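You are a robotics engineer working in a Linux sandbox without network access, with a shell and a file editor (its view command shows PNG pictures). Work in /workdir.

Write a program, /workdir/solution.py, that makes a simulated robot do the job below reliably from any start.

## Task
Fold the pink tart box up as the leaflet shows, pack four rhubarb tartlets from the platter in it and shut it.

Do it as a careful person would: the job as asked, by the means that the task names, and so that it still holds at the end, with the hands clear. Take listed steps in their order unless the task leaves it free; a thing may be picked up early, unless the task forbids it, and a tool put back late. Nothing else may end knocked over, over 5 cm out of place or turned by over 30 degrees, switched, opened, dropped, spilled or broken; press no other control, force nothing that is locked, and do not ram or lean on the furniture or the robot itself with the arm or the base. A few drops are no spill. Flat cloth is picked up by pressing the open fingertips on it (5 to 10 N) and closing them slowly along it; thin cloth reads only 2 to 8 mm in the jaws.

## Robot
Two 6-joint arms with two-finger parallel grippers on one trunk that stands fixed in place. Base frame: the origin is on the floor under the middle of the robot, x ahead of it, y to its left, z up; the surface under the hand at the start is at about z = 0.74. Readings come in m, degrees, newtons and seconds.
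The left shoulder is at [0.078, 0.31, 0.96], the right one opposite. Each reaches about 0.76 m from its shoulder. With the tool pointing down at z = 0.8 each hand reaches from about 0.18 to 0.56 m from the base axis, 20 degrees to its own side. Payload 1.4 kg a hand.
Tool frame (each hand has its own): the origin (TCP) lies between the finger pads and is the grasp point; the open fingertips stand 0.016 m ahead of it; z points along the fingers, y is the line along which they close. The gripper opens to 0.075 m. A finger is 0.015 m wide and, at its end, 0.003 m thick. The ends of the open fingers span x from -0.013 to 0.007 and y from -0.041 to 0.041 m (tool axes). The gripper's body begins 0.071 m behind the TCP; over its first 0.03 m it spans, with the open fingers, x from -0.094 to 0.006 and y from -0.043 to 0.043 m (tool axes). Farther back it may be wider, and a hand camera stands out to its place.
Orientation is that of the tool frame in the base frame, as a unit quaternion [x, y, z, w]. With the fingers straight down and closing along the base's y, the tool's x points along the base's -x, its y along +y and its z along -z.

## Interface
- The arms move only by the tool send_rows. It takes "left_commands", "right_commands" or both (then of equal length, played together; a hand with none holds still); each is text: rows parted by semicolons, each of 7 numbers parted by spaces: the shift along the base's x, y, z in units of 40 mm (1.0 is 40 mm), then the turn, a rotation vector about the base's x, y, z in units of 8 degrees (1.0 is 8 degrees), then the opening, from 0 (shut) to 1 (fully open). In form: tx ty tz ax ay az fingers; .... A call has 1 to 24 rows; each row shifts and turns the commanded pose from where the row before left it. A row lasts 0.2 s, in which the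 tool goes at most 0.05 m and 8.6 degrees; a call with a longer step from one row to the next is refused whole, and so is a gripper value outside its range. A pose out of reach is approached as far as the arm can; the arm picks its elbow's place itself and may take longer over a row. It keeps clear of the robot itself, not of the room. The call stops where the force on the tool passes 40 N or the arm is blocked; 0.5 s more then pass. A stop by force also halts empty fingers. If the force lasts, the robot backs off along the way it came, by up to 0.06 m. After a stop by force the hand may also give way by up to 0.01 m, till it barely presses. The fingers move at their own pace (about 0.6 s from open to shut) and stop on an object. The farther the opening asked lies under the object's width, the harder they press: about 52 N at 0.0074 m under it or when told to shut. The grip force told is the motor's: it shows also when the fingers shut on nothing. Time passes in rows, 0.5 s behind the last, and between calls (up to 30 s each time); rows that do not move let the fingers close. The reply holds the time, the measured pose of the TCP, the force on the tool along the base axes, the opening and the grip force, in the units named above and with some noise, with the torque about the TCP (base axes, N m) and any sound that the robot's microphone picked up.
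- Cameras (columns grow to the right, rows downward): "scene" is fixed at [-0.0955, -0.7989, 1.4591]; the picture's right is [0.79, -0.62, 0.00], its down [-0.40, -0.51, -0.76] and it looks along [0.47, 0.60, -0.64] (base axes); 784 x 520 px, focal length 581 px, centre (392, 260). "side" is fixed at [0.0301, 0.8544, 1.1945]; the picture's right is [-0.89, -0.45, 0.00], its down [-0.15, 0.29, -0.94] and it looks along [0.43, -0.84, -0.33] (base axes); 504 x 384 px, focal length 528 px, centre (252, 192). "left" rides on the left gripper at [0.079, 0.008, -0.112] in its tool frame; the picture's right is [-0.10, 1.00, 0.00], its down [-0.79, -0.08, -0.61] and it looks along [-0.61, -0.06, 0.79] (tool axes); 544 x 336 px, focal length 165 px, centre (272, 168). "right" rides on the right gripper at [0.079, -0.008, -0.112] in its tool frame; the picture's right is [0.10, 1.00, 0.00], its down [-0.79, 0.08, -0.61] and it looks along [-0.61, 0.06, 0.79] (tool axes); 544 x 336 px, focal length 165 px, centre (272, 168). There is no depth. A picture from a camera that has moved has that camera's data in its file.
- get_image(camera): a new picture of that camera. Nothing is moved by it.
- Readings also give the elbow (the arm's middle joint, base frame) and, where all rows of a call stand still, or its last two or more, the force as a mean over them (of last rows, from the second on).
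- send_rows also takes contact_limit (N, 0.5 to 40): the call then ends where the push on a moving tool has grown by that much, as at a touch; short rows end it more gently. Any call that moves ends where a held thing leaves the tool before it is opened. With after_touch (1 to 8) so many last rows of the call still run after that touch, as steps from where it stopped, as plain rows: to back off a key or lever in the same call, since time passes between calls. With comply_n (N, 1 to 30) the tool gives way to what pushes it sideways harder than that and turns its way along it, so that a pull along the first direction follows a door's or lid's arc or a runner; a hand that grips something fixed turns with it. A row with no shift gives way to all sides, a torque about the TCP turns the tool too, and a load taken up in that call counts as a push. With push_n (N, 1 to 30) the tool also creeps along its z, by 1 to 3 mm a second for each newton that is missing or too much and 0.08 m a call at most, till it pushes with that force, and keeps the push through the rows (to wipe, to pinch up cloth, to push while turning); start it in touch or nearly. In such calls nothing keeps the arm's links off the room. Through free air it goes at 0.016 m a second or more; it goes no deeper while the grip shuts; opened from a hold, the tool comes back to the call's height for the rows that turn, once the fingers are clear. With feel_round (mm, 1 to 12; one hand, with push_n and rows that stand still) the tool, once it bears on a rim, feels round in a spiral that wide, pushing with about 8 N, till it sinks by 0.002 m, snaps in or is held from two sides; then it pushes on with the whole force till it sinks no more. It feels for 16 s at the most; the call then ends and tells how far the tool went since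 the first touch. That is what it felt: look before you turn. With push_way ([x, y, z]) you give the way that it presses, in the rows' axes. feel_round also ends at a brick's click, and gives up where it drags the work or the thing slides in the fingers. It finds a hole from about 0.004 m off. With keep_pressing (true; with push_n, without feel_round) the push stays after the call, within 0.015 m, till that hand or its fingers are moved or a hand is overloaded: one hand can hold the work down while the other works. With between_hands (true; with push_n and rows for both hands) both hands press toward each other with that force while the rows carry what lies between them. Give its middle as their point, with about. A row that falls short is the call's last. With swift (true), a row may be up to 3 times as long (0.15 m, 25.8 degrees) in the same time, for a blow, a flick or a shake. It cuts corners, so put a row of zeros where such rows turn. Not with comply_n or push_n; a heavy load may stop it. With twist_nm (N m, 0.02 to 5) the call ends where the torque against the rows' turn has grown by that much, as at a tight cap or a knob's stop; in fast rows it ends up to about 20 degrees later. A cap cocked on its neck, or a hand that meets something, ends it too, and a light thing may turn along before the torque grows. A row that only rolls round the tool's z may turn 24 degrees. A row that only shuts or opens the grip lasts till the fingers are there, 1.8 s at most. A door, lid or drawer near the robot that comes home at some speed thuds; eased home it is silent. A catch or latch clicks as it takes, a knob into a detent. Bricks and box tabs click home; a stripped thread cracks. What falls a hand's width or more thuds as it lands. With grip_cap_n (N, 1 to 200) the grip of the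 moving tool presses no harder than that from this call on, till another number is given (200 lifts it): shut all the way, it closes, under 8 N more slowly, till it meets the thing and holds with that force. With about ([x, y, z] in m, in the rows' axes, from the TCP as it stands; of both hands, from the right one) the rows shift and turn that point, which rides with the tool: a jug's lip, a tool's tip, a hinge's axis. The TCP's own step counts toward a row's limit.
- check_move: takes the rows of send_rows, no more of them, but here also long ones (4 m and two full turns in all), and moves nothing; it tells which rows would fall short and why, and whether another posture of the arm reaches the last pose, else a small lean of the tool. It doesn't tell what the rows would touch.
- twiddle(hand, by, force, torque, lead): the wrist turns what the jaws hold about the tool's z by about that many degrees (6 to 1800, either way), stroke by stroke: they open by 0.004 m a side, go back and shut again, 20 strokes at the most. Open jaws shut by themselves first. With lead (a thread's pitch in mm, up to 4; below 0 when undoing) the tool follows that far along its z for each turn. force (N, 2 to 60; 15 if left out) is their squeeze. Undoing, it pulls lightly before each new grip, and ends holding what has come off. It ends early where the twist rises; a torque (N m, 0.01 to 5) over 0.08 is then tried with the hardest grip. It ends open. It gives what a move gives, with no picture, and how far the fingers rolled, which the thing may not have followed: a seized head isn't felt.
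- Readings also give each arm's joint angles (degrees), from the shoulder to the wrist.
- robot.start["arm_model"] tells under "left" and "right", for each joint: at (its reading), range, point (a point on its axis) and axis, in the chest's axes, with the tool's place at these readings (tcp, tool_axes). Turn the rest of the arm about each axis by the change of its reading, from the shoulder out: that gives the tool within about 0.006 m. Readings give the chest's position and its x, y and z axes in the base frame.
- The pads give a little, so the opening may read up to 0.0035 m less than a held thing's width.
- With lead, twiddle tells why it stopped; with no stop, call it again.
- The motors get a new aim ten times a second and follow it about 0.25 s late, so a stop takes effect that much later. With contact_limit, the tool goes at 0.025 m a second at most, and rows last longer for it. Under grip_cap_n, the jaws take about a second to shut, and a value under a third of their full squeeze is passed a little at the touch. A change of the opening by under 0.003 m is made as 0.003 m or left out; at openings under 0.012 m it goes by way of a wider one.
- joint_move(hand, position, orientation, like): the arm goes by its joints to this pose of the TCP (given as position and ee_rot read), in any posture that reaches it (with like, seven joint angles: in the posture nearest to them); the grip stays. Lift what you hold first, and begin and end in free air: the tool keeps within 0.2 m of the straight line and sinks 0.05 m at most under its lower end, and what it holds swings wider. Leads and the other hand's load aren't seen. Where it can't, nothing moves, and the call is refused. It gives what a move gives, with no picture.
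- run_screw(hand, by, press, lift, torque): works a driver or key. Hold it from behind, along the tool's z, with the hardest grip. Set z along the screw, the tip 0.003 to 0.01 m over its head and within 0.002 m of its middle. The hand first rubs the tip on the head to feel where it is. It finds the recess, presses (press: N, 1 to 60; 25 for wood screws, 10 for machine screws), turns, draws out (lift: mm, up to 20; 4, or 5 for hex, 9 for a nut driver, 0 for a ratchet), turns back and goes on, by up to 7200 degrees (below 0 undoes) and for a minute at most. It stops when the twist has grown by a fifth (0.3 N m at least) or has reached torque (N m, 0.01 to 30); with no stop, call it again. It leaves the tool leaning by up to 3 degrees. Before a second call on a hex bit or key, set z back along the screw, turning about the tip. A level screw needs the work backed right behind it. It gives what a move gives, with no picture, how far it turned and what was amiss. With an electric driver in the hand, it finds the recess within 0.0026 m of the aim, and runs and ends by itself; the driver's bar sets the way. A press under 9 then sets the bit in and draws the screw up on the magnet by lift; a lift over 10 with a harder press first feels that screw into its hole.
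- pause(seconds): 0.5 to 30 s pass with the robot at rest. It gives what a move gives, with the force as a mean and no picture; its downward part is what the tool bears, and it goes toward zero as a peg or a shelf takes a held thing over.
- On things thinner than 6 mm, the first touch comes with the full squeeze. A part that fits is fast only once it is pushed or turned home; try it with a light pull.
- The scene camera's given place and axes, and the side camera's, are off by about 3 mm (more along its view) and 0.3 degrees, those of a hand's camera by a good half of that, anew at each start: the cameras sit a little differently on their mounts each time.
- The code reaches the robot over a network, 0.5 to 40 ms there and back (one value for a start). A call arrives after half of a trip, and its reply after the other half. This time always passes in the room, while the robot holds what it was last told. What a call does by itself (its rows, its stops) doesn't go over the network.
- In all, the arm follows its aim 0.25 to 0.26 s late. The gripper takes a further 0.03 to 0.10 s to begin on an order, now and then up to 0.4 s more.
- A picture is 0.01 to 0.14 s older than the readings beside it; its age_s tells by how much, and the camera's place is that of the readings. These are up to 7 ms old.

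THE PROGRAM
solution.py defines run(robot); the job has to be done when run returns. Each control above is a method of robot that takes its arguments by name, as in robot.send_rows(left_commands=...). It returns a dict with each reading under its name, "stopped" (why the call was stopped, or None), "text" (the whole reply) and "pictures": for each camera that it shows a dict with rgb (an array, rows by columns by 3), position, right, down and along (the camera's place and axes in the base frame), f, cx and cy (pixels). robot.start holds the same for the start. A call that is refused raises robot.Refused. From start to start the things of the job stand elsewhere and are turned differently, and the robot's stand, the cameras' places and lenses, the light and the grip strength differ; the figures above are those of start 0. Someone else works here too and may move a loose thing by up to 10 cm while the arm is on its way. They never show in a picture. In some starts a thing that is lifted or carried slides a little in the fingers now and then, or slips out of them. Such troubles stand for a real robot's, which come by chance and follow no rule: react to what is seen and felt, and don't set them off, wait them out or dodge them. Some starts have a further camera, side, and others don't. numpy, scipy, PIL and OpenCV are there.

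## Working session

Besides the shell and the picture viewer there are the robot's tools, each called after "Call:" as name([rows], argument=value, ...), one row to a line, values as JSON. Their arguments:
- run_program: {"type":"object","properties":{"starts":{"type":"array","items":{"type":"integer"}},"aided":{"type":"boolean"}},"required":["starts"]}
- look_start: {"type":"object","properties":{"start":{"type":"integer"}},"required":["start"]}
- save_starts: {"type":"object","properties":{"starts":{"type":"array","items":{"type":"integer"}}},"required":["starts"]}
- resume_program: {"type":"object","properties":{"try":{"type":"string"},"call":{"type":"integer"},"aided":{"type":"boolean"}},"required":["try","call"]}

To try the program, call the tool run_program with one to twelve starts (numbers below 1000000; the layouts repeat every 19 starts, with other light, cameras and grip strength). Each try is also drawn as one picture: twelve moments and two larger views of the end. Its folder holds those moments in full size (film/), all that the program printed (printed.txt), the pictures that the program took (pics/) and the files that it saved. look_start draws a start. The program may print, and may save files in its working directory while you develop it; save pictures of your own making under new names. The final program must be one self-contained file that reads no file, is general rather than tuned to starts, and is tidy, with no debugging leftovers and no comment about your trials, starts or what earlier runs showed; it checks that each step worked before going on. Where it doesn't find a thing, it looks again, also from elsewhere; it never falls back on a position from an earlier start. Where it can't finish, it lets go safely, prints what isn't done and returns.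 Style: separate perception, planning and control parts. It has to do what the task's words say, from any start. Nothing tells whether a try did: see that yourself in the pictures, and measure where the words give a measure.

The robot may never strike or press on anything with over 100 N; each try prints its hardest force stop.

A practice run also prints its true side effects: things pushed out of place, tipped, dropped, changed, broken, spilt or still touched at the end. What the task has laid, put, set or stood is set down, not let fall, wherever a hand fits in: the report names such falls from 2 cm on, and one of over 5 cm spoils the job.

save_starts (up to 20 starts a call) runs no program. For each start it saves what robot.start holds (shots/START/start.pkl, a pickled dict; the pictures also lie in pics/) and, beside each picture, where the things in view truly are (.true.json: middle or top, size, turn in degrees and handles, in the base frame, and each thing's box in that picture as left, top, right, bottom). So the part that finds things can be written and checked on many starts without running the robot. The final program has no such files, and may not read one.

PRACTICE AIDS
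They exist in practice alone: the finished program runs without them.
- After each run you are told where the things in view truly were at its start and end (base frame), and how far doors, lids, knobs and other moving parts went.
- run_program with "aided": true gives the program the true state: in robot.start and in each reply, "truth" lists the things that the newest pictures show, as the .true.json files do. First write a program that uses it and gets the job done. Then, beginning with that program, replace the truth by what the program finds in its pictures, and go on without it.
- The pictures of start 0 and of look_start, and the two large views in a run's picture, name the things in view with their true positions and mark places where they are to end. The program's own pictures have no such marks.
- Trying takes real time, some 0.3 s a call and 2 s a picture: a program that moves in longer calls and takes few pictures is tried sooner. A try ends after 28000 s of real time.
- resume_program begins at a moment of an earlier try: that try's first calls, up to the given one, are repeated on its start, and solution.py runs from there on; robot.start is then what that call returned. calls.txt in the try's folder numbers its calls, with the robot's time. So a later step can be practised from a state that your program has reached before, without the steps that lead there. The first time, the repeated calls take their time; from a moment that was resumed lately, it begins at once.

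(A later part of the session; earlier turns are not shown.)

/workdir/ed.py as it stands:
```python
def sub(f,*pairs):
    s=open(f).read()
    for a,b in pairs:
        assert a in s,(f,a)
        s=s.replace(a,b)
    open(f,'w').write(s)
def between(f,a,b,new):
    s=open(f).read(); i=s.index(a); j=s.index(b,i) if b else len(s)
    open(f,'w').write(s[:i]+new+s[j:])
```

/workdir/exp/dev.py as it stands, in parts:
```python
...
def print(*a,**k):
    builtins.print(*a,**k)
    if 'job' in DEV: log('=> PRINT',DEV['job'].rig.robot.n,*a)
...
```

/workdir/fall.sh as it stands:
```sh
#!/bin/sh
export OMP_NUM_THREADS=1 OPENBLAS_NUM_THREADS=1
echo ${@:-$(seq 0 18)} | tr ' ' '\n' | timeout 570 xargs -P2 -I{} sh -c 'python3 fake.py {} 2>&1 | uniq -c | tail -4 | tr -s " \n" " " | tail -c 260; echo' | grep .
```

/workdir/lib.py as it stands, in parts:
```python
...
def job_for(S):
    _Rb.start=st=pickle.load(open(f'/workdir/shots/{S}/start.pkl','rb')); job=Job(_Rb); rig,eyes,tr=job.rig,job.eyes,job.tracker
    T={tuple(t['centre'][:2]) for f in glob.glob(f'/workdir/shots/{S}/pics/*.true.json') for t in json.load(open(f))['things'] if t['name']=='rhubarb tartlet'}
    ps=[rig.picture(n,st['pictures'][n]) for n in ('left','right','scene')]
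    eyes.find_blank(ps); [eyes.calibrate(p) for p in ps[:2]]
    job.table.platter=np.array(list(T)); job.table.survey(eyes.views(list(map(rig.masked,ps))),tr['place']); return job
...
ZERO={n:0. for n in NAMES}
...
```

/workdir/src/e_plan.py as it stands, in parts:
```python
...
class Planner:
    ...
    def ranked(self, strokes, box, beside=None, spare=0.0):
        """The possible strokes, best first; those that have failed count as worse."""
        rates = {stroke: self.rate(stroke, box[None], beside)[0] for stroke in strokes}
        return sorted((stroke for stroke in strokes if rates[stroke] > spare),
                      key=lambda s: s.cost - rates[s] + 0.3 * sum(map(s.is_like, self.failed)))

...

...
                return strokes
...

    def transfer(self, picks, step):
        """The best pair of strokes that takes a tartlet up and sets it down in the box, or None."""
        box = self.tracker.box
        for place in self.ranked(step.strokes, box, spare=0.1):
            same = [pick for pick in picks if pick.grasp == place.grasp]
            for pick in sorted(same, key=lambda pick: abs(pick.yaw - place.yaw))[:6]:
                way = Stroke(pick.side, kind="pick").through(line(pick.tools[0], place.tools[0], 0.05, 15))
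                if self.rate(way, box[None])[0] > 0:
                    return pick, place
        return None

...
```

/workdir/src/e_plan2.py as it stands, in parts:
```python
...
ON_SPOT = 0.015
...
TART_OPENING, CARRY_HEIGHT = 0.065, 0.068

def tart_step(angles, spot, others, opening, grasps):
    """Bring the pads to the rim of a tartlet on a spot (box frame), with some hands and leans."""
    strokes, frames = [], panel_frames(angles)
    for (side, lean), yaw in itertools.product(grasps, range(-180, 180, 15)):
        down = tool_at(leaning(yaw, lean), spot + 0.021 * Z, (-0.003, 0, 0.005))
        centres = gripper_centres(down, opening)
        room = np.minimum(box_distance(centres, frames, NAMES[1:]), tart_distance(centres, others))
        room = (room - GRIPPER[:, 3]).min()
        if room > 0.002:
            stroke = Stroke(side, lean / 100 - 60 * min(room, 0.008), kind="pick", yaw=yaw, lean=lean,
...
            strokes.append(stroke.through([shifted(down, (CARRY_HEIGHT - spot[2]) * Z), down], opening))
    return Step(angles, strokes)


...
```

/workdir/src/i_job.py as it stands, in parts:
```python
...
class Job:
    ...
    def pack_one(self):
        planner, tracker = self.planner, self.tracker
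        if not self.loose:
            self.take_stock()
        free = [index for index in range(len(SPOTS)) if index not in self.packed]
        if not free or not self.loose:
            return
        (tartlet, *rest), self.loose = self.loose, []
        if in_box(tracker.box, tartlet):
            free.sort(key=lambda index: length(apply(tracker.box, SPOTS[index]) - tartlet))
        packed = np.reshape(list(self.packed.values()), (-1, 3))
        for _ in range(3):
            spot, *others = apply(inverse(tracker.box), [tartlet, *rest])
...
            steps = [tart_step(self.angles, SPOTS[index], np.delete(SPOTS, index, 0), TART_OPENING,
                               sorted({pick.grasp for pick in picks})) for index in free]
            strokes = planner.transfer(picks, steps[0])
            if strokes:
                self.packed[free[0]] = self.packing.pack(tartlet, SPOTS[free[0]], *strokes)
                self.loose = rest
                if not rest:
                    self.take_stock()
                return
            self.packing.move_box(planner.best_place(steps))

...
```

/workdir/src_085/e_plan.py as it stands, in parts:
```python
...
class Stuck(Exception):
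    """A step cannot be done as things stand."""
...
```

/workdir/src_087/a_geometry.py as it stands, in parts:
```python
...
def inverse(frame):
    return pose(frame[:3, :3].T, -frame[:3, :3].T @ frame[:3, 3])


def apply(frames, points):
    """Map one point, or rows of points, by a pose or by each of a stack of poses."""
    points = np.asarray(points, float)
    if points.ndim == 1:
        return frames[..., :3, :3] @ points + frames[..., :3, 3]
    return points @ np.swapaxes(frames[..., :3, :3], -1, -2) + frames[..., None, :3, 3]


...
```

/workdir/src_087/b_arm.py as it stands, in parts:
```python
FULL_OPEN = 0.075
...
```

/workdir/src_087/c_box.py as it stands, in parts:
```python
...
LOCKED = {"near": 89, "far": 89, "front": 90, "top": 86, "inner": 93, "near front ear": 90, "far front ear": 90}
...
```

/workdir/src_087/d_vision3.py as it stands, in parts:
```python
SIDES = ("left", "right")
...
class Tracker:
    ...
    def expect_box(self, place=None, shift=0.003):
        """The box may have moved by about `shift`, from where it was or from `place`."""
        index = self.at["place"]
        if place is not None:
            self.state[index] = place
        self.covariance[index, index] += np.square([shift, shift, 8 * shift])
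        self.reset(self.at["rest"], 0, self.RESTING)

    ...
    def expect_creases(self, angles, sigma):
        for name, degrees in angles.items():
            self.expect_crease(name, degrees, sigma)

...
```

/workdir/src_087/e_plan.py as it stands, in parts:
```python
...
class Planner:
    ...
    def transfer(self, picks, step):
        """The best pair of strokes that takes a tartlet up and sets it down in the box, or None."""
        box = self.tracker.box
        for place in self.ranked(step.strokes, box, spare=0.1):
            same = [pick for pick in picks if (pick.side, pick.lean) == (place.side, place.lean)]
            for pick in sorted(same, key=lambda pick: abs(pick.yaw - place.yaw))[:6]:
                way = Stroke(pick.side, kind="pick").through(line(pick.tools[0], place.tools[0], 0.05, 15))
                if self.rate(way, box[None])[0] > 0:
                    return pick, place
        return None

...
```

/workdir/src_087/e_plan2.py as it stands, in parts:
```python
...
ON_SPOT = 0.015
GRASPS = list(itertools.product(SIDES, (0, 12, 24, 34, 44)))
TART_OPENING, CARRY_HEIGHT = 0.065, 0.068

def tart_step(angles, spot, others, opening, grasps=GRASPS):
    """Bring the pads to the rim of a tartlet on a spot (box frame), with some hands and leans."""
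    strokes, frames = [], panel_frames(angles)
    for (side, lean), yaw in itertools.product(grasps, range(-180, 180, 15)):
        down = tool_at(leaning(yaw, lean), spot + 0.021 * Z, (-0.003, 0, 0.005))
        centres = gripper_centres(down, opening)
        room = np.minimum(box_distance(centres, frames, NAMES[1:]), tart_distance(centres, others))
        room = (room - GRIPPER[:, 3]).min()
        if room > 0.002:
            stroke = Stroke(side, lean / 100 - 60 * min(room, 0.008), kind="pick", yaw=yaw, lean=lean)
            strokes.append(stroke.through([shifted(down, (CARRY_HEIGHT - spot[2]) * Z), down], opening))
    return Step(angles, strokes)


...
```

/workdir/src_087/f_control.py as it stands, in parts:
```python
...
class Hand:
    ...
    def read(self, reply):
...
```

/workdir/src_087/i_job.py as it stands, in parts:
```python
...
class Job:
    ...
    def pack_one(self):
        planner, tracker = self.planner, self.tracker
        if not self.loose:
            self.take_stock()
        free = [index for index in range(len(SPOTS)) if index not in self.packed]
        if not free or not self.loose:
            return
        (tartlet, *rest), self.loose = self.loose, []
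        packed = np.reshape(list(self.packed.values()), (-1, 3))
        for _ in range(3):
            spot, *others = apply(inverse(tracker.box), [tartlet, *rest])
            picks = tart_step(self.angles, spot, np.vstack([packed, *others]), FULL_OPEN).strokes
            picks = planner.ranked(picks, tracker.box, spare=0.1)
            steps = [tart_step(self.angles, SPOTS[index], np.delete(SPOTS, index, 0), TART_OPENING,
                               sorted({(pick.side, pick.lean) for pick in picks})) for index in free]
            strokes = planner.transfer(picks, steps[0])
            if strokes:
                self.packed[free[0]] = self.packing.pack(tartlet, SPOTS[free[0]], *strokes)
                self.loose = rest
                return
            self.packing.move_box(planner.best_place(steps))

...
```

```bash
cd /workdir && python3 - <<'E'
from ed import *
sub('src/e_plan.py',
("""    def transfer(self, picks, step):""",
'''    def picks(self, spot, others):
        """The strokes that take up a tartlet; close by the robot the hand has to lean toward it."""
        for leans in (LEANS, [-12], [-24]):
            step = tart_step(self.tracker.angles, spot, others, FULL_OPEN, itertools.product(SIDES, leans))
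            strokes = self.ranked(step.strokes, self.tracker.box, spare=0.1)
            if any(stroke.lean <= 0 for stroke in strokes) or (strokes and leans is LEANS and len(strokes) > 3):
                return strokes
        raise Stuck("no hand reaches the tartlet")

    def transfer(self, picks, step):'''),
("(pick.side, pick.lean) == (place.side, place.lean)]","pick.grasp == place.grasp]"))
sub('src/e_plan2.py',
("GRASPS = list(itertools.product(SIDES, (0, 12, 24, 34, 44)))","LEANS = (0, 12, 24, 34, 44)"),
("opening, grasps=GRASPS):","opening, grasps):"),
('kind="pick", yaw=yaw, lean=lean)','kind="pick", yaw=yaw, lean=lean,\n                            grasp=(side, max(lean, 0)))'))
sub('src/i_job.py',
("""            picks = tart_step(self.angles, spot, np.vstack([packed, *others]), FULL_OPEN).strokes
            picks = planner.ranked(picks, tracker.box, spare=0.1)
""","""            picks = planner.picks(spot, np.vstack([packed, *others]))
"""),
("sorted({(pick.side, pick.lean) for pick in picks})","sorted({pick.grasp for pick in picks})"))
E
cat > t56.py <<'E'
exec(open('lib.py').read())
A={**ZERO,**LOCKED,'near back ear':91,'far back ear':91,'near wing':90,'far wing':90,'flap':62,'back':40,'lid':4}
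for S in range(19):
    job=job_for(S); tr=job.tracker; pl=job.planner
    tr.expect_creases(A,1); tr.expect_box([.35,-.231,np.radians(12)])
    P=np.c_[job.table.platter,[.748]*4]; out=[]
    for i,t in enumerate(P):
        s=apply(inverse(tr.box),t); o=apply(inverse(tr.box),P[P[:,0]<t[0]]).reshape(-1,3)
        ps=pl.ranked(tart_step(A,s,o,FULL_OPEN,itertools.product(SIDES,LEANS)).strokes,tr.box,spare=.1)
        out.append(f"({t[0]:.2f},{t[1]:.2f}) {len(ps)} "+''.join(s[0]+','.join(map(str,sorted({p.lean for p in ps if p.side==s}))) for s in SIDES))
    print(S,' | '.join(out))
E
python3 t56.py
```

```text
0 (0.42,0.17) 73 l0,12,24,34,44r34 | (0.34,0.13) 98 l0,12,24,34,44r0,12,24,34,44 | (0.46,0.09) 81 l0,12,24,34,44r24,34,44 | (0.39,0.05) 131 l0,12,24,34,44r0,12,24,34,44
1 (0.26,0.15) 35 l0,12,24,34,44r12,24,34,44 | (0.32,0.23) 57 l0,12,24,34,44r34 | (0.33,0.10) 106 l0,12,24,34,44r0,12,24,34,44 | (0.39,0.17) 75 l0,12,24,34,44r24,34,44
2 (0.34,0.24) 67 l0,12,24,34,44r34 | (0.35,0.15) 85 l0,12,24,34,44r24,34,44 | (0.25,0.23) 10 l0,12,24,34r24 | (0.25,0.15) 22 l0,12,24,34r12,24,34,44
3 (0.60,0.15) 21 l24,34,44r | (0.67,0.21) 5 l34r | (0.61,0.28) 27 l24,34,44r | (0.54,0.21) 70 l0,12,24,34,44r
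4 (0.43,0.12) 95 l0,12,24,34,44r24,34,44 | (0.56,0.12) 25 l0,24,34,44r | (0.50,0.19) 69 l0,12,24,34,44r | (0.49,0.06) 81 l0,12,24,34,44r24,34,44
5 (0.31,0.14) 80 l0,12,24,34,44r0,12,24,34 | (0.28,0.02) 60 l0,12,24,34r0,12,24,34,44 | (0.35,0.06) 130 l0,12,24,34,44r0,12,24,34,44 | (0.23,0.10) 0 lr
6 (0.55,0.25) 62 l0,12,24,34,44r | (0.61,0.18) 15 l24,34,44r | (0.48,0.19) 76 l0,12,24,34,44r44 | (0.55,0.12) 52 l0,12,24,34,44r44
7 (0.47,0.15) 76 l0,12,24,34,44r34,44 | (0.46,0.28) 67 l0,12,24,34,44r | (0.53,0.22) 62 l0,12,24,34,44r | (0.40,0.20) 82 l0,12,24,34,44r34,44
8 (0.47,0.18) 71 l0,12,24,34,44r44 | (0.44,0.10) 93 l0,12,24,34,44r24,34,44 | (0.56,0.15) 43 l0,12,24,34,44r | (0.53,0.07) 56 l0,12,24,34,44r34,44
9 (0.31,0.18) 69 l0,12,24,34,44r24,34,44 | (0.35,0.26) 66 l0,12,24,34,44r44 | (0.40,0.14) 88 l0,12,24,34,44r24,34,44 | (0.43,0.22) 63 l0,12,24,34,44r
10 (0.52,0.05) 71 l0,12,24,34,44r34,44 | (0.58,0.13) 40 l0,12,24,34,44r | (0.60,0.00) 17 l34,44r34,44 | (0.65,0.08) 5 l34,44r
11 (0.38,0.21) 69 l0,12,24,34,44r34,44 | (0.32,0.28) 53 l0,12,24,34,44r | (0.32,0.15) 78 l0,12,24,34,44r0,12,24,34,44 | (0.25,0.23) 23 l0,12,24,34,44r24,34,44
12 (0.37,0.10) 124 l0,12,24,34,44r0,12,24,34,44 | (0.45,0.08) 87 l0,12,24,34,44r24,34,44 | (0.43,-0.01) 129 l0,12,24,34,44r0,12,24,34,44 | (0.34,0.01) 118 l0,12,24,34,44r0,12,24,34,44
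13 (0.42,0.23) 71 l0,12,24,34,44r44 | (0.41,0.36) 66 l0,12,24,34,44r | (0.48,0.30) 62 l0,12,24,34,44r | (0.35,0.29) 72 l0,12,24,34,44r44
14 (0.42,0.15) 89 l0,12,24,34,44r24,34,44 | (0.51,0.14) 64 l0,12,24,34,44r44 | (0.43,0.24) 70 l0,12,24,34,44r44 | (0.53,0.22) 64 l0,12,24,34,44r
15 (0.41,0.27) 69 l0,12,24,34,44r | (0.48,0.17) 68 l0,12,24,34,44r44 | (0.50,0.26) 64 l0,12,24,34,44r | (0.40,0.18) 85 l0,12,24,34,44r34,44
16 (0.28,0.30) 31 l0,12,24,34,44r44 | (0.39,0.23) 67 l0,12,24,34,44r44 | (0.37,0.32) 64 l0,12,24,34,44r | (0.29,0.21) 49 l0,12,24,34r24,34,44
17 (0.33,0.02) 114 l0,12,24,34,44r0,12,24,34,44 | (0.45,0.08) 84 l0,12,24,34,44r24,34,44 | (0.42,-0.01) 126 l0,12,24,34,44r0,12,24,34,44 | (0.35,0.10) 116 l0,12,24,34,44r0,12,24,34,44
18 (0.42,0.33) 68 l0,12,24,34,44r | (0.45,0.21) 69 l0,12,24,34,44r44 | (0.38,0.25) 75 l0,12,24,34,44r44 | (0.50,0.29) 63 l0,12,24,34,44r
```

```bash
cd /workdir && python3 - <<'E'
from ed import *
sub('src/e_plan.py',
("            if any(stroke.lean <= 0 for stroke in strokes) or (strokes and leans is LEANS and len(strokes) > 3):\n","            if strokes:\n"))
E
grep -n "def picks" -A9 src/e_plan.py; grep -n GRASPS src/*.py; ./mk.sh e40; ./fall.sh 5 1 2 4 6 8
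```

```text
236:    def picks(self, spot, others):
237-        """The strokes that take up a tartlet; close by the robot the hand has to lean toward it."""
238-        for leans in (LEANS, [-12], [-24]):
239-            step = tart_step(self.tracker.angles, spot, others, FULL_OPEN, itertools.product(SIDES, leans))
240-            strokes = self.ranked(step.strokes, self.tracker.box, spare=0.1)
241-            if strokes:
242-                return strokes
243-        raise Stuck("no hand reaches the tartlet")
244-
245-    def transfer(self, picks, step):
 1 DONE shut 1 S 5 cpu 52 sim 733 moves 7 
 1 DONE shut 1 S 1 cpu 59 sim 764 moves 7 
 1 DONE shut 1 S 2 cpu 46 sim 692 moves 3 
 1 DONE shut 1 S 4 cpu 66 sim 757 moves 7 
 1 DONE shut 1 S 6 cpu 49 sim 746 moves 7 
 1 DONE shut 1 S 8 cpu 72 sim 740 moves 9 
```

Call:
run_program(starts=[24,29,31,36,20,21,23,25,27,28], aided=true)

```text
start 24: the program ran to its end; ended at 1115 s after 599 calls; force stops 2, the hardest at 40 N; side effects: none; picture: runs/090_start24/film.png
truly, at the start (base frame, m): pink tart box middle [0.291, -0.227, 0.741], turned 149.0 degrees; rhubarb tartlet middle [0.31, 0.145, 0.76], turned -41.0 degrees; pink tart box inside top [0.291, -0.229, 0.743], turned 149.0 degrees; rhubarb tartlet middle [0.232, 0.104, 0.76], turned -78.0 degrees; rhubarb tartlet middle [0.354, 0.062, 0.76], turned -115.0 degrees; rhubarb tartlet middle [0.276, 0.021, 0.76], turned -152.0 degrees; platter middle [0.293, 0.083, 0.744], turned 28.0 degrees; pink tart box left side middle [0.387, -0.285, 0.741], turned to -0.0 degrees (shut 90.0, open 0.0); pink tart box left back ear middle [0.326, -0.384, 0.741], turned to 0.0 degrees (shut 90.0, open 0.0); pink tart box back wall middle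 [0.231, -0.327, 0.741], turned to -0.0 degrees (shut 90.0, open 0.0); pink tart box left front ear middle [0.448, -0.185, 0.741], turned to -0.0 degrees (shut 90.0, open 0.0); pink tart box front wall middle [0.352, -0.127, 0.741], turned to -0.0 degrees (shut 90.0, open 0.0); pink tart box right front ear middle [0.257, -0.069, 0.741], turned to 0.0 degrees (shut 90.0, open 0.0); pink tart box wall top middle [0.367, -0.103, 0.741], turned to -0.0 degrees (shut 90.0, open 0.0); pink tart box inner wall middle [0.382, -0.079, 0.741], turned to -0.0 degrees (shut 90.0, open 0.0); pink tart box right side middle [0.196, -0.169, 0.741], turned to 0.0 degrees (shut 90.0, open 0.0)
truly, at the end (base frame, m): pink tart box middle [0.4, -0.167, 0.741], turned -167.0 degrees; pink tart box inside top [0.4, -0.169, 0.743], turned -167.0 degrees; pink tart box right back ear middle [0.363, -0.267, 0.767], turned to 89.6 degrees (shut 90.0, open 0.0); pink tart box back wall middle [0.421, -0.258, 0.767], turned to 87.6 degrees (shut 90.0, open 0.0); pink tart box right lid wing middle [0.321, -0.191, 0.769], turned to 89.1 degrees (shut 90.0, open 0.0); pink tart box right side middle [0.316, -0.188, 0.767], turned to 89.6 degrees (shut 90.0, open 0.0); pink tart box lid middle [0.402, -0.174, 0.788], turned to 94.6 degrees (shut 90.0, open 0.0); gift crate middle [0.495, 0.47, 0.76], turned -90.0 degrees; platter middle [0.294, 0.108, 0.744], turned 31.0 degrees; pink tart box wall top middle [0.379, -0.081, 0.792], turned to 86.7 degrees (shut 90.0, open 0.0); pink tart box left side middle [0.484, -0.147, 0.767], turned to 89.6 degrees (shut 90.0, open 0.0); pink tart box lid flap middle [0.381, -0.089, 0.764], turned to 85.1 degrees (shut 90.0, open 0.0); pink tart box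 inner wall middle [0.38, -0.085, 0.767], turned to 92.6 degrees (shut 90.0, open 0.0); pink tart box front wall middle [0.379, -0.078, 0.767], turned to 89.4 degrees (shut 90.0, open 0.0); box leaflet middle [0.655, -0.223, 0.873], turned -97.0 degrees
truly, parts that move: pink tart box left side turns from 90 (shut) to 0 (open) degrees: -0 at the start, -0 to 132.8 on the way, 89.6 at the end; pink tart box left back ear turns from 90 (shut) to 0 (open) degrees: 0 at the start, -1 to 158.4 on the way, 89.5 at the end; pink tart box back wall turns from 90 (shut) to 0 (open) degrees: -0 at the start, -1.6 to 90.5 on the way, 87.6 at the end; pink tart box left front ear turns from 90 (shut) to 0 (open) degrees: -0 at the start, -0.5 to 157.2 on the way, 89.6 at the end; pink tart box front wall turns from 90 (shut) to 0 (open) degrees: -0 at the start, -1.7 to 90.9 on the way, 89.4 at the end; pink tart box right front ear turns from 90 (shut) to 0 (open) degrees: 0 at the start, -1.3 to 157 on the way, 89.6 at the end; pink tart box wall top turns from 90 (shut) to 0 (open) degrees: -0 at the start, -0 to 87.6 on the way, 86.7 at the end; pink tart box inner wall turns from 90 (shut) to 0 (open) degrees: -0 at the start, -0 to 139.1 on the way, 92.6 at the end
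folding the far panel: the squeeze was stopped
folding the far wing panel: a finger has landed on the card
DONE shut

start 29: the program ran to its end; ended at 377 s after 171 calls; force stops 0; side effects: none; picture: runs/090_start29/film.png
truly, at the start (base frame, m): pink tart box middle [0.483, -0.306, 0.741], turned 156.0 degrees; rhubarb tartlet middle [0.597, 0.004, 0.76], turned -177.0 degrees; pink tart box inside top [0.482, -0.307, 0.743], turned 156.0 degrees; rhubarb tartlet middle [0.65, 0.082, 0.76], turned -103.0 degrees; rhubarb tartlet middle [0.577, 0.132, 0.76], turned -140.0 degrees; rhubarb tartlet middle [0.524, 0.054, 0.76], turned 146.0 degrees; pink tart box right side middle [0.381, -0.26, 0.741], turned to 0.0 degrees (shut 90.0, open 0.0); pink tart box right front ear middle [0.428, -0.153, 0.741], turned to -0.0 degrees (shut 90.0, open 0.0); pink tart box right back ear middle [0.334, -0.367, 0.741], turned to 0.0 degrees (shut 90.0, open 0.0); pink tart box front wall middle [0.53, -0.199, 0.741], turned to -0.0 degrees (shut 90.0, open 0.0); pink tart box back wall middle [0.436, -0.412, 0.741], turned to -0.0 degrees (shut 90.0, open 0.0); pink tart box wall top middle [0.542, -0.173, 0.741], turned to -0.0 degrees (shut 90.0, open 0.0); pink tart box inner wall middle [0.553, -0.147, 0.741], turned to 0.0 degrees (shut 90.0, open 0.0); pink tart box right lid wing middle [0.296, -0.476, 0.741], turned to 0.0 degrees (shut 90.0, open 0.0); platter middle [0.587, 0.068, 0.744], turned -34.0 degrees; pink tart box left side middle [0.585, -0.351, 0.741], turned to 0.0 degrees (shut 90.0, open 0.0)
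truly, at the end (base frame, m): pink tart box middle [0.033, -0.332, 0.076], turned -32.0 degrees; rhubarb tartlet middle [0.597, 0.004, 0.76], turned -177.0 degrees; pink tart box inside top [0.032, -0.333, 0.075], turned -32.0 degrees; rhubarb tartlet middle [0.65, 0.082, 0.76], turned -103.0 degrees; rhubarb tartlet middle [0.577, 0.132, 0.76], turned -140.0 degrees; rhubarb tartlet middle [0.524, 0.054, 0.76], turned 146.0 degrees; gift crate middle [0.645, 0.47, 0.76], turned -90.0 degrees
truly, parts that move: pink tart box right side turns from 90 (shut) to 0 (open) degrees: 0 at the start, 0 to 133.8 on the way, 75.5 at the end; pink tart box right front ear turns from 90 (shut) to 0 (open) degrees: -0 at the start, -0 to -0 on the way, -0 at the end; pink tart box right back ear turns from 90 (shut) to 0 (open) degrees: 0 at the start, 0 to 0 on the way, -0 at the end; pink tart box front wall turns from 90 (shut) to 0 (open) degrees: -0 at the start, -0.1 to 1.2 on the way, -0 at the end; pink tart box back wall turns from 90 (shut) to 0 (open) degrees: -0 at the start, -2.6 to 0.7 on the way, 0 at the end; pink tart box wall top turns from 90 (shut) to 0 (open) degrees: -0 at the start, -0 to 1.6 on the way, 1.3 at the end; pink tart box inner wall turns from 90 (shut) to 0 (open) degrees: 0 at the start, -0.1 to 0.8 on the way, 0.3 at the end; pink tart box right lid wing turns from 90 (shut) to 0 (open) degrees: 0 at the start, 0 to 0.1 on the way, 0.1 at the end
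folding the inner panel: the jaws are empty
folding the inner panel: the jaws are empty
folding the inner panel: the jaws are empty
looking again: the box is not seen clearly
looking from above: the box is not seen clearly
looking from above: the box is not seen clearly
looking from above: the box is not seen clearly
looking from above: the box is not seen clearly
UNFINISHED folding the inner panel

start 31: the program ran to its end; ended at 1149 s after 604 calls; force stops 1, the hardest at 40 N; side effects: none; picture: runs/090_start31/film.png
truly, at the start (base frame, m): pink tart box middle [0.481, -0.307, 0.741], turned 173.0 degrees; rhubarb tartlet middle [0.453, 0.078, 0.76], turned -16.0 degrees; pink tart box inside top [0.481, -0.308, 0.743], turned 173.0 degrees; rhubarb tartlet middle [0.342, 0.013, 0.76], turned 95.0 degrees; rhubarb tartlet middle [0.368, 0.103, 0.76], turned 21.0 degrees; rhubarb tartlet middle [0.426, -0.012, 0.76], turned 58.0 degrees; pink tart box right side middle [0.37, -0.293, 0.741], turned to 0.0 degrees (shut 90.0, open 0.0); pink tart box right front ear middle [0.384, -0.177, 0.741], turned to -0.0 degrees (shut 90.0, open 0.0); pink tart box right back ear middle [0.356, -0.409, 0.741], turned to 0.0 degrees (shut 90.0, open 0.0); pink tart box front wall middle [0.495, -0.191, 0.741], turned to -0.0 degrees (shut 90.0, open 0.0); gift crate middle [0.595, 0.47, 0.76], turned -90.0 degrees; pink tart box wall top middle [0.498, -0.163, 0.741], turned to -0.0 degrees (shut 90.0, open 0.0); pink tart box back wall middle [0.467, -0.423, 0.741], turned to -0.0 degrees (shut 90.0, open 0.0); pink tart box inner wall middle [0.502, -0.135, 0.741], turned to 0.0 degrees (shut 90.0, open 0.0); pink tart box left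 side middle [0.592, -0.32, 0.741], turned to 0.0 degrees (shut 90.0, open 0.0); pink tart box right lid wing middle [0.352, -0.524, 0.741], turned to 0.0 degrees (shut 90.0, open 0.0)
truly, at the end (base frame, m): pink tart box middle [0.396, -0.224, 0.741], turned -161.0 degrees; pink tart box inside top [0.396, -0.226, 0.743], turned -161.0 degrees; pink tart box right back ear middle [0.369, -0.327, 0.767], turned to 89.6 degrees (shut 90.0, open 0.0); pink tart box right lid wing middle [0.319, -0.255, 0.769], turned to 87.9 degrees (shut 90.0, open 0.0); pink tart box right side middle [0.314, -0.252, 0.767], turned to 89.6 degrees (shut 90.0, open 0.0); pink tart box back wall middle [0.426, -0.312, 0.767], turned to 87.6 degrees (shut 90.0, open 0.0); pink tart box lid middle [0.398, -0.231, 0.788], turned to 94.6 degrees (shut 90.0, open 0.0); pink tart box left back ear middle [0.48, -0.289, 0.767], turned to 89.6 degrees (shut 90.0, open 0.0); pink tart box wall top middle [0.367, -0.14, 0.792], turned to 87.5 degrees (shut 90.0, open 0.0); pink tart box lid flap middle [0.37, -0.148, 0.764], turned to 85.2 degrees (shut 90.0, open 0.0); pink tart box inner wall middle [0.369, -0.144, 0.767], turned to 91.7 degrees (shut 90.0, open 0.0); pink tart box left lid wing middle [0.475, -0.202, 0.769], turned to 91.2 degrees (shut 90.0, open 0.0); pink tart box front wall middle [0.366, -0.137, 0.767], turned to 89.4 degrees (shut 90.0, open 0.0); pink tart box left side middle [0.478, -0.196, 0.767], turned to 89.6 degrees (shut 90.0, open 0.0); gift crate middle [0.595, 0.47, 0.76], turned -90.0 degrees; platter middle [0.397, 0.046, 0.744], turned 164.0 degrees
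truly, parts that move: pink tart box right side turns from 90 (shut) to 0 (open) degrees: 0 at the start, 0 to 133.7 on the way, 89.6 at the end; pink tart box right front ear turns from 90 (shut) to 0 (open) degrees: -0 at the start, -0.6 to 158.6 on the way, 89.6 at the end; pink tart box right back ear turns from 90 (shut) to 0 (open) degrees: 0 at the start, 0 to 159.7 on the way, 89.6 at the end; pink tart box front wall turns from 90 (shut) to 0 (open) degrees: -0 at the start, -1.1 to 90.7 on the way, 89.4 at the end; pink tart box wall top turns from 90 (shut) to 0 (open) degrees: -0 at the start, -1.5 to 89.1 on the way, 87.5 at the end; pink tart box back wall turns from 90 (shut) to 0 (open) degrees: -0 at the start, -1.8 to 90.6 on the way, 87.6 at the end; pink tart box inner wall turns from 90 (shut) to 0 (open) degrees: 0 at the start, 0 to 136.7 on the way, 91.7 at the end; pink tart box left side turns from 90 (shut) to 0 (open) degrees: 0 at the start, 0 to 130.7 on the way, 89.6 at the end
folding the far panel: the squeeze was stopped
DONE shut

start 36: the program ran to its end; ended at 1141 s after 630 calls; force stops 1, the hardest at 40 N; side effects: none; picture: runs/090_start36/film.png
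truly, at the start (base frame, m): pink tart box middle [0.358, -0.273, 0.741], turned 168.0 degrees; rhubarb tartlet middle [0.445, 0.079, 0.76], turned 148.0 degrees; pink tart box inside top [0.357, -0.275, 0.743], turned 168.0 degrees; rhubarb tartlet middle [0.33, 0.021, 0.76], turned 111.0 degrees; rhubarb tartlet middle [0.355, 0.105, 0.76], turned 74.0 degrees; rhubarb tartlet middle [0.42, -0.006, 0.76], turned -175.0 degrees; platter middle [0.387, 0.05, 0.744], turned -106.0 degrees; pink tart box front wall middle [0.381, -0.159, 0.741], turned to -0.0 degrees (shut 90.0, open 0.0); pink tart box right side middle [0.248, -0.251, 0.741], turned to 0.0 degrees (shut 90.0, open 0.0); pink tart box right front ear middle [0.272, -0.136, 0.741], turned to -0.0 degrees (shut 90.0, open 0.0); pink tart box wall top middle [0.387, -0.131, 0.741], turned to -0.0 degrees (shut 90.0, open 0.0); pink tart box inner wall middle [0.393, -0.104, 0.741], turned to 0.0 degrees (shut 90.0, open 0.0); pink tart box left side middle [0.467, -0.296, 0.741], turned to 0.0 degrees (shut 90.0, open 0.0); pink tart box left front ear middle [0.491, -0.181, 0.741], turned to -0.0 degrees (shut 90.0, open 0.0); pink tart box back wall middle [0.334, -0.388, 0.741], turned to -0.0 degrees (shut 90.0, open 0.0); pink tart box right back ear middle [0.225, -0.364, 0.741], turned to 0.0 degrees (shut 90.0, open 0.0)
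truly, at the end (base frame, m): pink tart box middle [0.314, -0.218, 0.741], turned 178.0 degrees; pink tart box back wall middle [0.31, -0.311, 0.767], turned to 87.0 degrees (shut 90.0, open 0.0); pink tart box right back ear middle [0.251, -0.304, 0.767], turned to 89.4 degrees (shut 90.0, open 0.0); pink tart box lid middle [0.313, -0.226, 0.8], turned to 87.5 degrees (shut 90.0, open 0.0); pink tart box right lid wing middle [0.231, -0.217, 0.781], turned to 89.3 degrees (shut 90.0, open 0.0); pink tart box right side middle [0.227, -0.214, 0.767], turned to 89.0 degrees (shut 90.0, open 0.0); pink tart box left lid wing middle [0.396, -0.224, 0.781], turned to 89.7 degrees (shut 90.0, open 0.0); pink tart box left side middle [0.401, -0.222, 0.767], turned to 89.0 degrees (shut 90.0, open 0.0); pink tart box lid flap middle [0.317, -0.138, 0.787], turned to 90.4 degrees (shut 90.0, open 0.0); pink tart box wall top middle [0.317, -0.129, 0.792], turned to 86.1 degrees (shut 90.0, open 0.0); pink tart box inner wall middle [0.317, -0.133, 0.767], turned to 93.1 degrees (shut 90.0, open 0.0); pink tart box front wall middle [0.318, -0.126, 0.767], turned to 89.4 degrees (shut 90.0, open 0.0); gift crate middle [0.545, 0.47, 0.76], turned -90.0 degrees; platter middle [0.387, 0.05, 0.744], turned -106.0 degrees
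truly, parts that move: pink tart box front wall turns from 90 (shut) to 0 (open) degrees: -0 at the start, -3.3 to 90.7 on the way, 89.4 at the end; pink tart box right side turns from 90 (shut) to 0 (open) degrees: 0 at the start, 0 to 134.2 on the way, 89 at the end; pink tart box right front ear turns from 90 (shut) to 0 (open) degrees: -0 at the start, -1.6 to 155.1 on the way, 89.6 at the end; pink tart box wall top turns from 90 (shut) to 0 (open) degrees: -0 at the start, -0.7 to 87.7 on the way, 86.1 at the end; pink tart box inner wall turns from 90 (shut) to 0 (open) degrees: 0 at the start, -0.1 to 139.7 on the way, 93.1 at the end; pink tart box left side turns from 90 (shut) to 0 (open) degrees: 0 at the start, 0 to 132.5 on the way, 89 at the end; pink tart box left front ear turns from 90 (shut) to 0 (open) degrees: -0 at the start, -0 to 157.8 on the way, 89.6 at the end; pink tart box back wall turns from 90 (shut) to 0 (open) degrees: -0 at the start, -2.1 to 90.5 on the way, 87 at the end
raising the back wall: a finger has landed on the card
packing tartlet 2: the tartlet is not in the jaws
packing tartlet 2: the tartlet is not in the jaws
DONE shut

start 20: the program ran to its end; ended at 1035 s after 537 calls; force stops 1, the hardest at 40 N; side effects: none; picture: runs/090_start20/film.png
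truly, at the start (base frame, m): pink tart box middle [0.315, -0.185, 0.741], turned -179.0 degrees; rhubarb tartlet middle [0.262, 0.155, 0.76], turned 71.0 degrees; pink tart box inside top [0.315, -0.187, 0.743], turned -179.0 degrees; rhubarb tartlet middle [0.323, 0.227, 0.76], turned -3.0 degrees; rhubarb tartlet middle [0.39, 0.171, 0.76], turned -40.0 degrees; rhubarb tartlet middle [0.329, 0.099, 0.76], turned 34.0 degrees; pink tart box front wall middle [0.313, -0.068, 0.741], turned to -0.0 degrees (shut 90.0, open 0.0); pink tart box wall top middle [0.312, -0.04, 0.741], turned to -0.0 degrees (shut 90.0, open 0.0); pink tart box inner wall middle [0.311, -0.012, 0.741], turned to 0.0 degrees (shut 90.0, open 0.0); pink tart box left front ear middle [0.424, -0.065, 0.741], turned to -0.0 degrees (shut 90.0, open 0.0); pink tart box right front ear middle [0.201, -0.07, 0.741], turned to -0.0 degrees (shut 90.0, open 0.0); pink tart box left side middle [0.427, -0.182, 0.741], turned to 0.0 degrees (shut 90.0, open 0.0); pink tart box right side middle [0.204, -0.187, 0.741], turned to 0.0 degrees (shut 90.0, open 0.0); platter middle [0.326, 0.163, 0.744], turned 140.0 degrees; pink tart box back wall middle [0.318, -0.302, 0.741], turned to -0.0 degrees (shut 90.0, open 0.0); pink tart box left back ear middle [0.429, -0.298, 0.741], turned to 0.0 degrees (shut 90.0, open 0.0)
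truly, at the end (base frame, m): pink tart box middle [0.37, -0.181, 0.741], turned -168.0 degrees; pink tart box inside top [0.371, -0.183, 0.743], turned -168.0 degrees; pink tart box right back ear middle [0.332, -0.279, 0.767], turned to 90.7 degrees (shut 90.0, open 0.0); pink tart box back wall middle [0.39, -0.271, 0.767], turned to 88.4 degrees (shut 90.0, open 0.0); pink tart box right lid wing middle [0.29, -0.203, 0.769], turned to 87.9 degrees (shut 90.0, open 0.0); pink tart box right side middle [0.286, -0.2, 0.767], turned to 89.6 degrees (shut 90.0, open 0.0); pink tart box lid middle [0.372, -0.187, 0.788], turned to 93.8 degrees (shut 90.0, open 0.0); platter middle [0.326, 0.163, 0.744], turned 140.0 degrees; gift crate middle [0.495, 0.57, 0.76], turned -90.0 degrees; pink tart box left side middle [0.455, -0.162, 0.767], turned to 89.6 degrees (shut 90.0, open 0.0); pink tart box wall top middle [0.351, -0.094, 0.792], turned to 85.5 degrees (shut 90.0, open 0.0); pink tart box lid flap middle [0.353, -0.102, 0.764], turned to 86.1 degrees (shut 90.0, open 0.0); pink tart box inner wall middle [0.352, -0.098, 0.767], turned to 93.7 degrees (shut 90.0, open 0.0); pink tart box front wall middle [0.35, -0.091, 0.767], turned to 89.4 degrees (shut 90.0, open 0.0)
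truly, parts that move: pink tart box front wall turns from 90 (shut) to 0 (open) degrees: -0 at the start, -2.2 to 90.6 on the way, 89.4 at the end; pink tart box wall top turns from 90 (shut) to 0 (open) degrees: -0 at the start, -3.6 to 87.1 on the way, 85.5 at the end; pink tart box inner wall turns from 90 (shut) to 0 (open) degrees: 0 at the start, 0 to 134.1 on the way, 93.7 at the end; pink tart box left front ear turns from 90 (shut) to 0 (open) degrees: -0 at the start, -0 to 158 on the way, 89.6 at the end; pink tart box right front ear turns from 90 (shut) to 0 (open) degrees: -0 at the start, -1.3 to 156.8 on the way, 89.6 at the end; pink tart box left side turns from 90 (shut) to 0 (open) degrees: 0 at the start, 0 to 131 on the way, 89.6 at the end; pink tart box right side turns from 90 (shut) to 0 (open) degrees: 0 at the start, 0 to 134.8 on the way, 89.6 at the end; pink tart box back wall turns from 90 (shut) to 0 (open) degrees: -0 at the start, -1.8 to 90.5 on the way, 88.4 at the end
DONE shut

start 21: the program ran to its end; ended at 1137 s after 596 calls; force stops 1, the hardest at 40 N; side effects: none; picture: runs/090_start21/film.png
truly, at the start (base frame, m): pink tart box middle [0.346, -0.143, 0.741], turned 167.0 degrees; rhubarb tartlet middle [0.348, 0.15, 0.76], turned -88.0 degrees; pink tart box inside top [0.345, -0.145, 0.743], turned 167.0 degrees; rhubarb tartlet middle [0.344, 0.238, 0.76], turned -51.0 degrees; rhubarb tartlet middle [0.254, 0.146, 0.76], turned -14.0 degrees; rhubarb tartlet middle [0.25, 0.234, 0.76], turned 23.0 degrees; pink tart box right front ear middle [0.263, -0.004, 0.741], turned to -0.0 degrees (shut 90.0, open 0.0); pink tart box right side middle [0.237, -0.119, 0.741], turned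 to 0.0 degrees (shut 90.0, open 0.0); pink tart box front wall middle [0.371, -0.029, 0.741], turned to -0.0 degrees (shut 90.0, open 0.0); pink tart box wall top middle [0.377, -0.001, 0.741], turned to -0.0 degrees (shut 90.0, open 0.0); pink tart box inner wall middle [0.384, 0.026, 0.741], turned to 0.0 degrees (shut 90.0, open 0.0); platter middle [0.299, 0.192, 0.744], turned 92.0 degrees; pink tart box right back ear middle [0.212, -0.232, 0.741], turned to 0.0 degrees (shut 90.0, open 0.0); pink tart box back wall middle [0.32, -0.257, 0.741], turned to -0.0 degrees (shut 90.0, open 0.0); pink tart box left front ear middle [0.48, -0.053, 0.741], turned to -0.0 degrees (shut 90.0, open 0.0); pink tart box left side middle [0.455, -0.167, 0.741], turned to 0.0 degrees (shut 90.0, open 0.0)
truly, at the end (base frame, m): pink tart box middle [0.397, -0.165, 0.741], turned -167.0 degrees; pink tart box inside top [0.397, -0.167, 0.743], turned -167.0 degrees; pink tart box right back ear middle [0.36, -0.265, 0.767], turned to 89.7 degrees (shut 90.0, open 0.0); pink tart box back wall middle [0.418, -0.256, 0.767], turned to 87.6 degrees (shut 90.0, open 0.0); pink tart box right lid wing middle [0.318, -0.188, 0.769], turned to 88.2 degrees (shut 90.0, open 0.0); pink tart box right side middle [0.313, -0.185, 0.767], turned to 89.5 degrees (shut 90.0, open 0.0); platter middle [0.299, 0.192, 0.744], turned 93.0 degrees; pink tart box lid middle [0.399, -0.172, 0.789], turned to 94.2 degrees (shut 90.0, open 0.0); pink tart box wall top middle [0.377, -0.079, 0.792], turned to 84.4 degrees (shut 90.0, open 0.0); gift crate middle [0.495, 0.62, 0.76], turned -90.0 degrees; pink tart box left side middle [0.482, -0.146, 0.767], turned to 89.6 degrees (shut 90.0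, open 0.0); pink tart box lid flap middle [0.379, -0.087, 0.765], turned to 85.6 degrees (shut 90.0, open 0.0); pink tart box inner wall middle [0.378, -0.083, 0.768], turned to 94.7 degrees (shut 90.0, open 0.0); pink tart box front wall middle [0.377, -0.076, 0.767], turned to 89.5 degrees (shut 90.0, open 0.0)
truly, parts that move: pink tart box right front ear turns from 90 (shut) to 0 (open) degrees: -0 at the start, -0.8 to 157.8 on the way, 89.7 at the end; pink tart box right side turns from 90 (shut) to 0 (open) degrees: 0 at the start, 0 to 134.7 on the way, 89.5 at the end; pink tart box front wall turns from 90 (shut) to 0 (open) degrees: -0 at the start, -4.1 to 90.7 on the way, 89.5 at the end; pink tart box wall top turns from 90 (shut) to 0 (open) degrees: -0 at the start, -0 to 85.7 on the way, 84.4 at the end; pink tart box inner wall turns from 90 (shut) to 0 (open) degrees: 0 at the start, -0.1 to 138.6 on the way, 94.7 at the end; pink tart box right back ear turns from 90 (shut) to 0 (open) degrees: 0 at the start, -1.3 to 157.8 on the way, 89.7 at the end; pink tart box back wall turns from 90 (shut) to 0 (open) degrees: -0 at the start, -1.8 to 90.5 on the way, 87.6 at the end; pink tart box left front ear turns from 90 (shut) to 0 (open) degrees: -0 at the start, -0.8 to 143.6 on the way, 89.6 at the end
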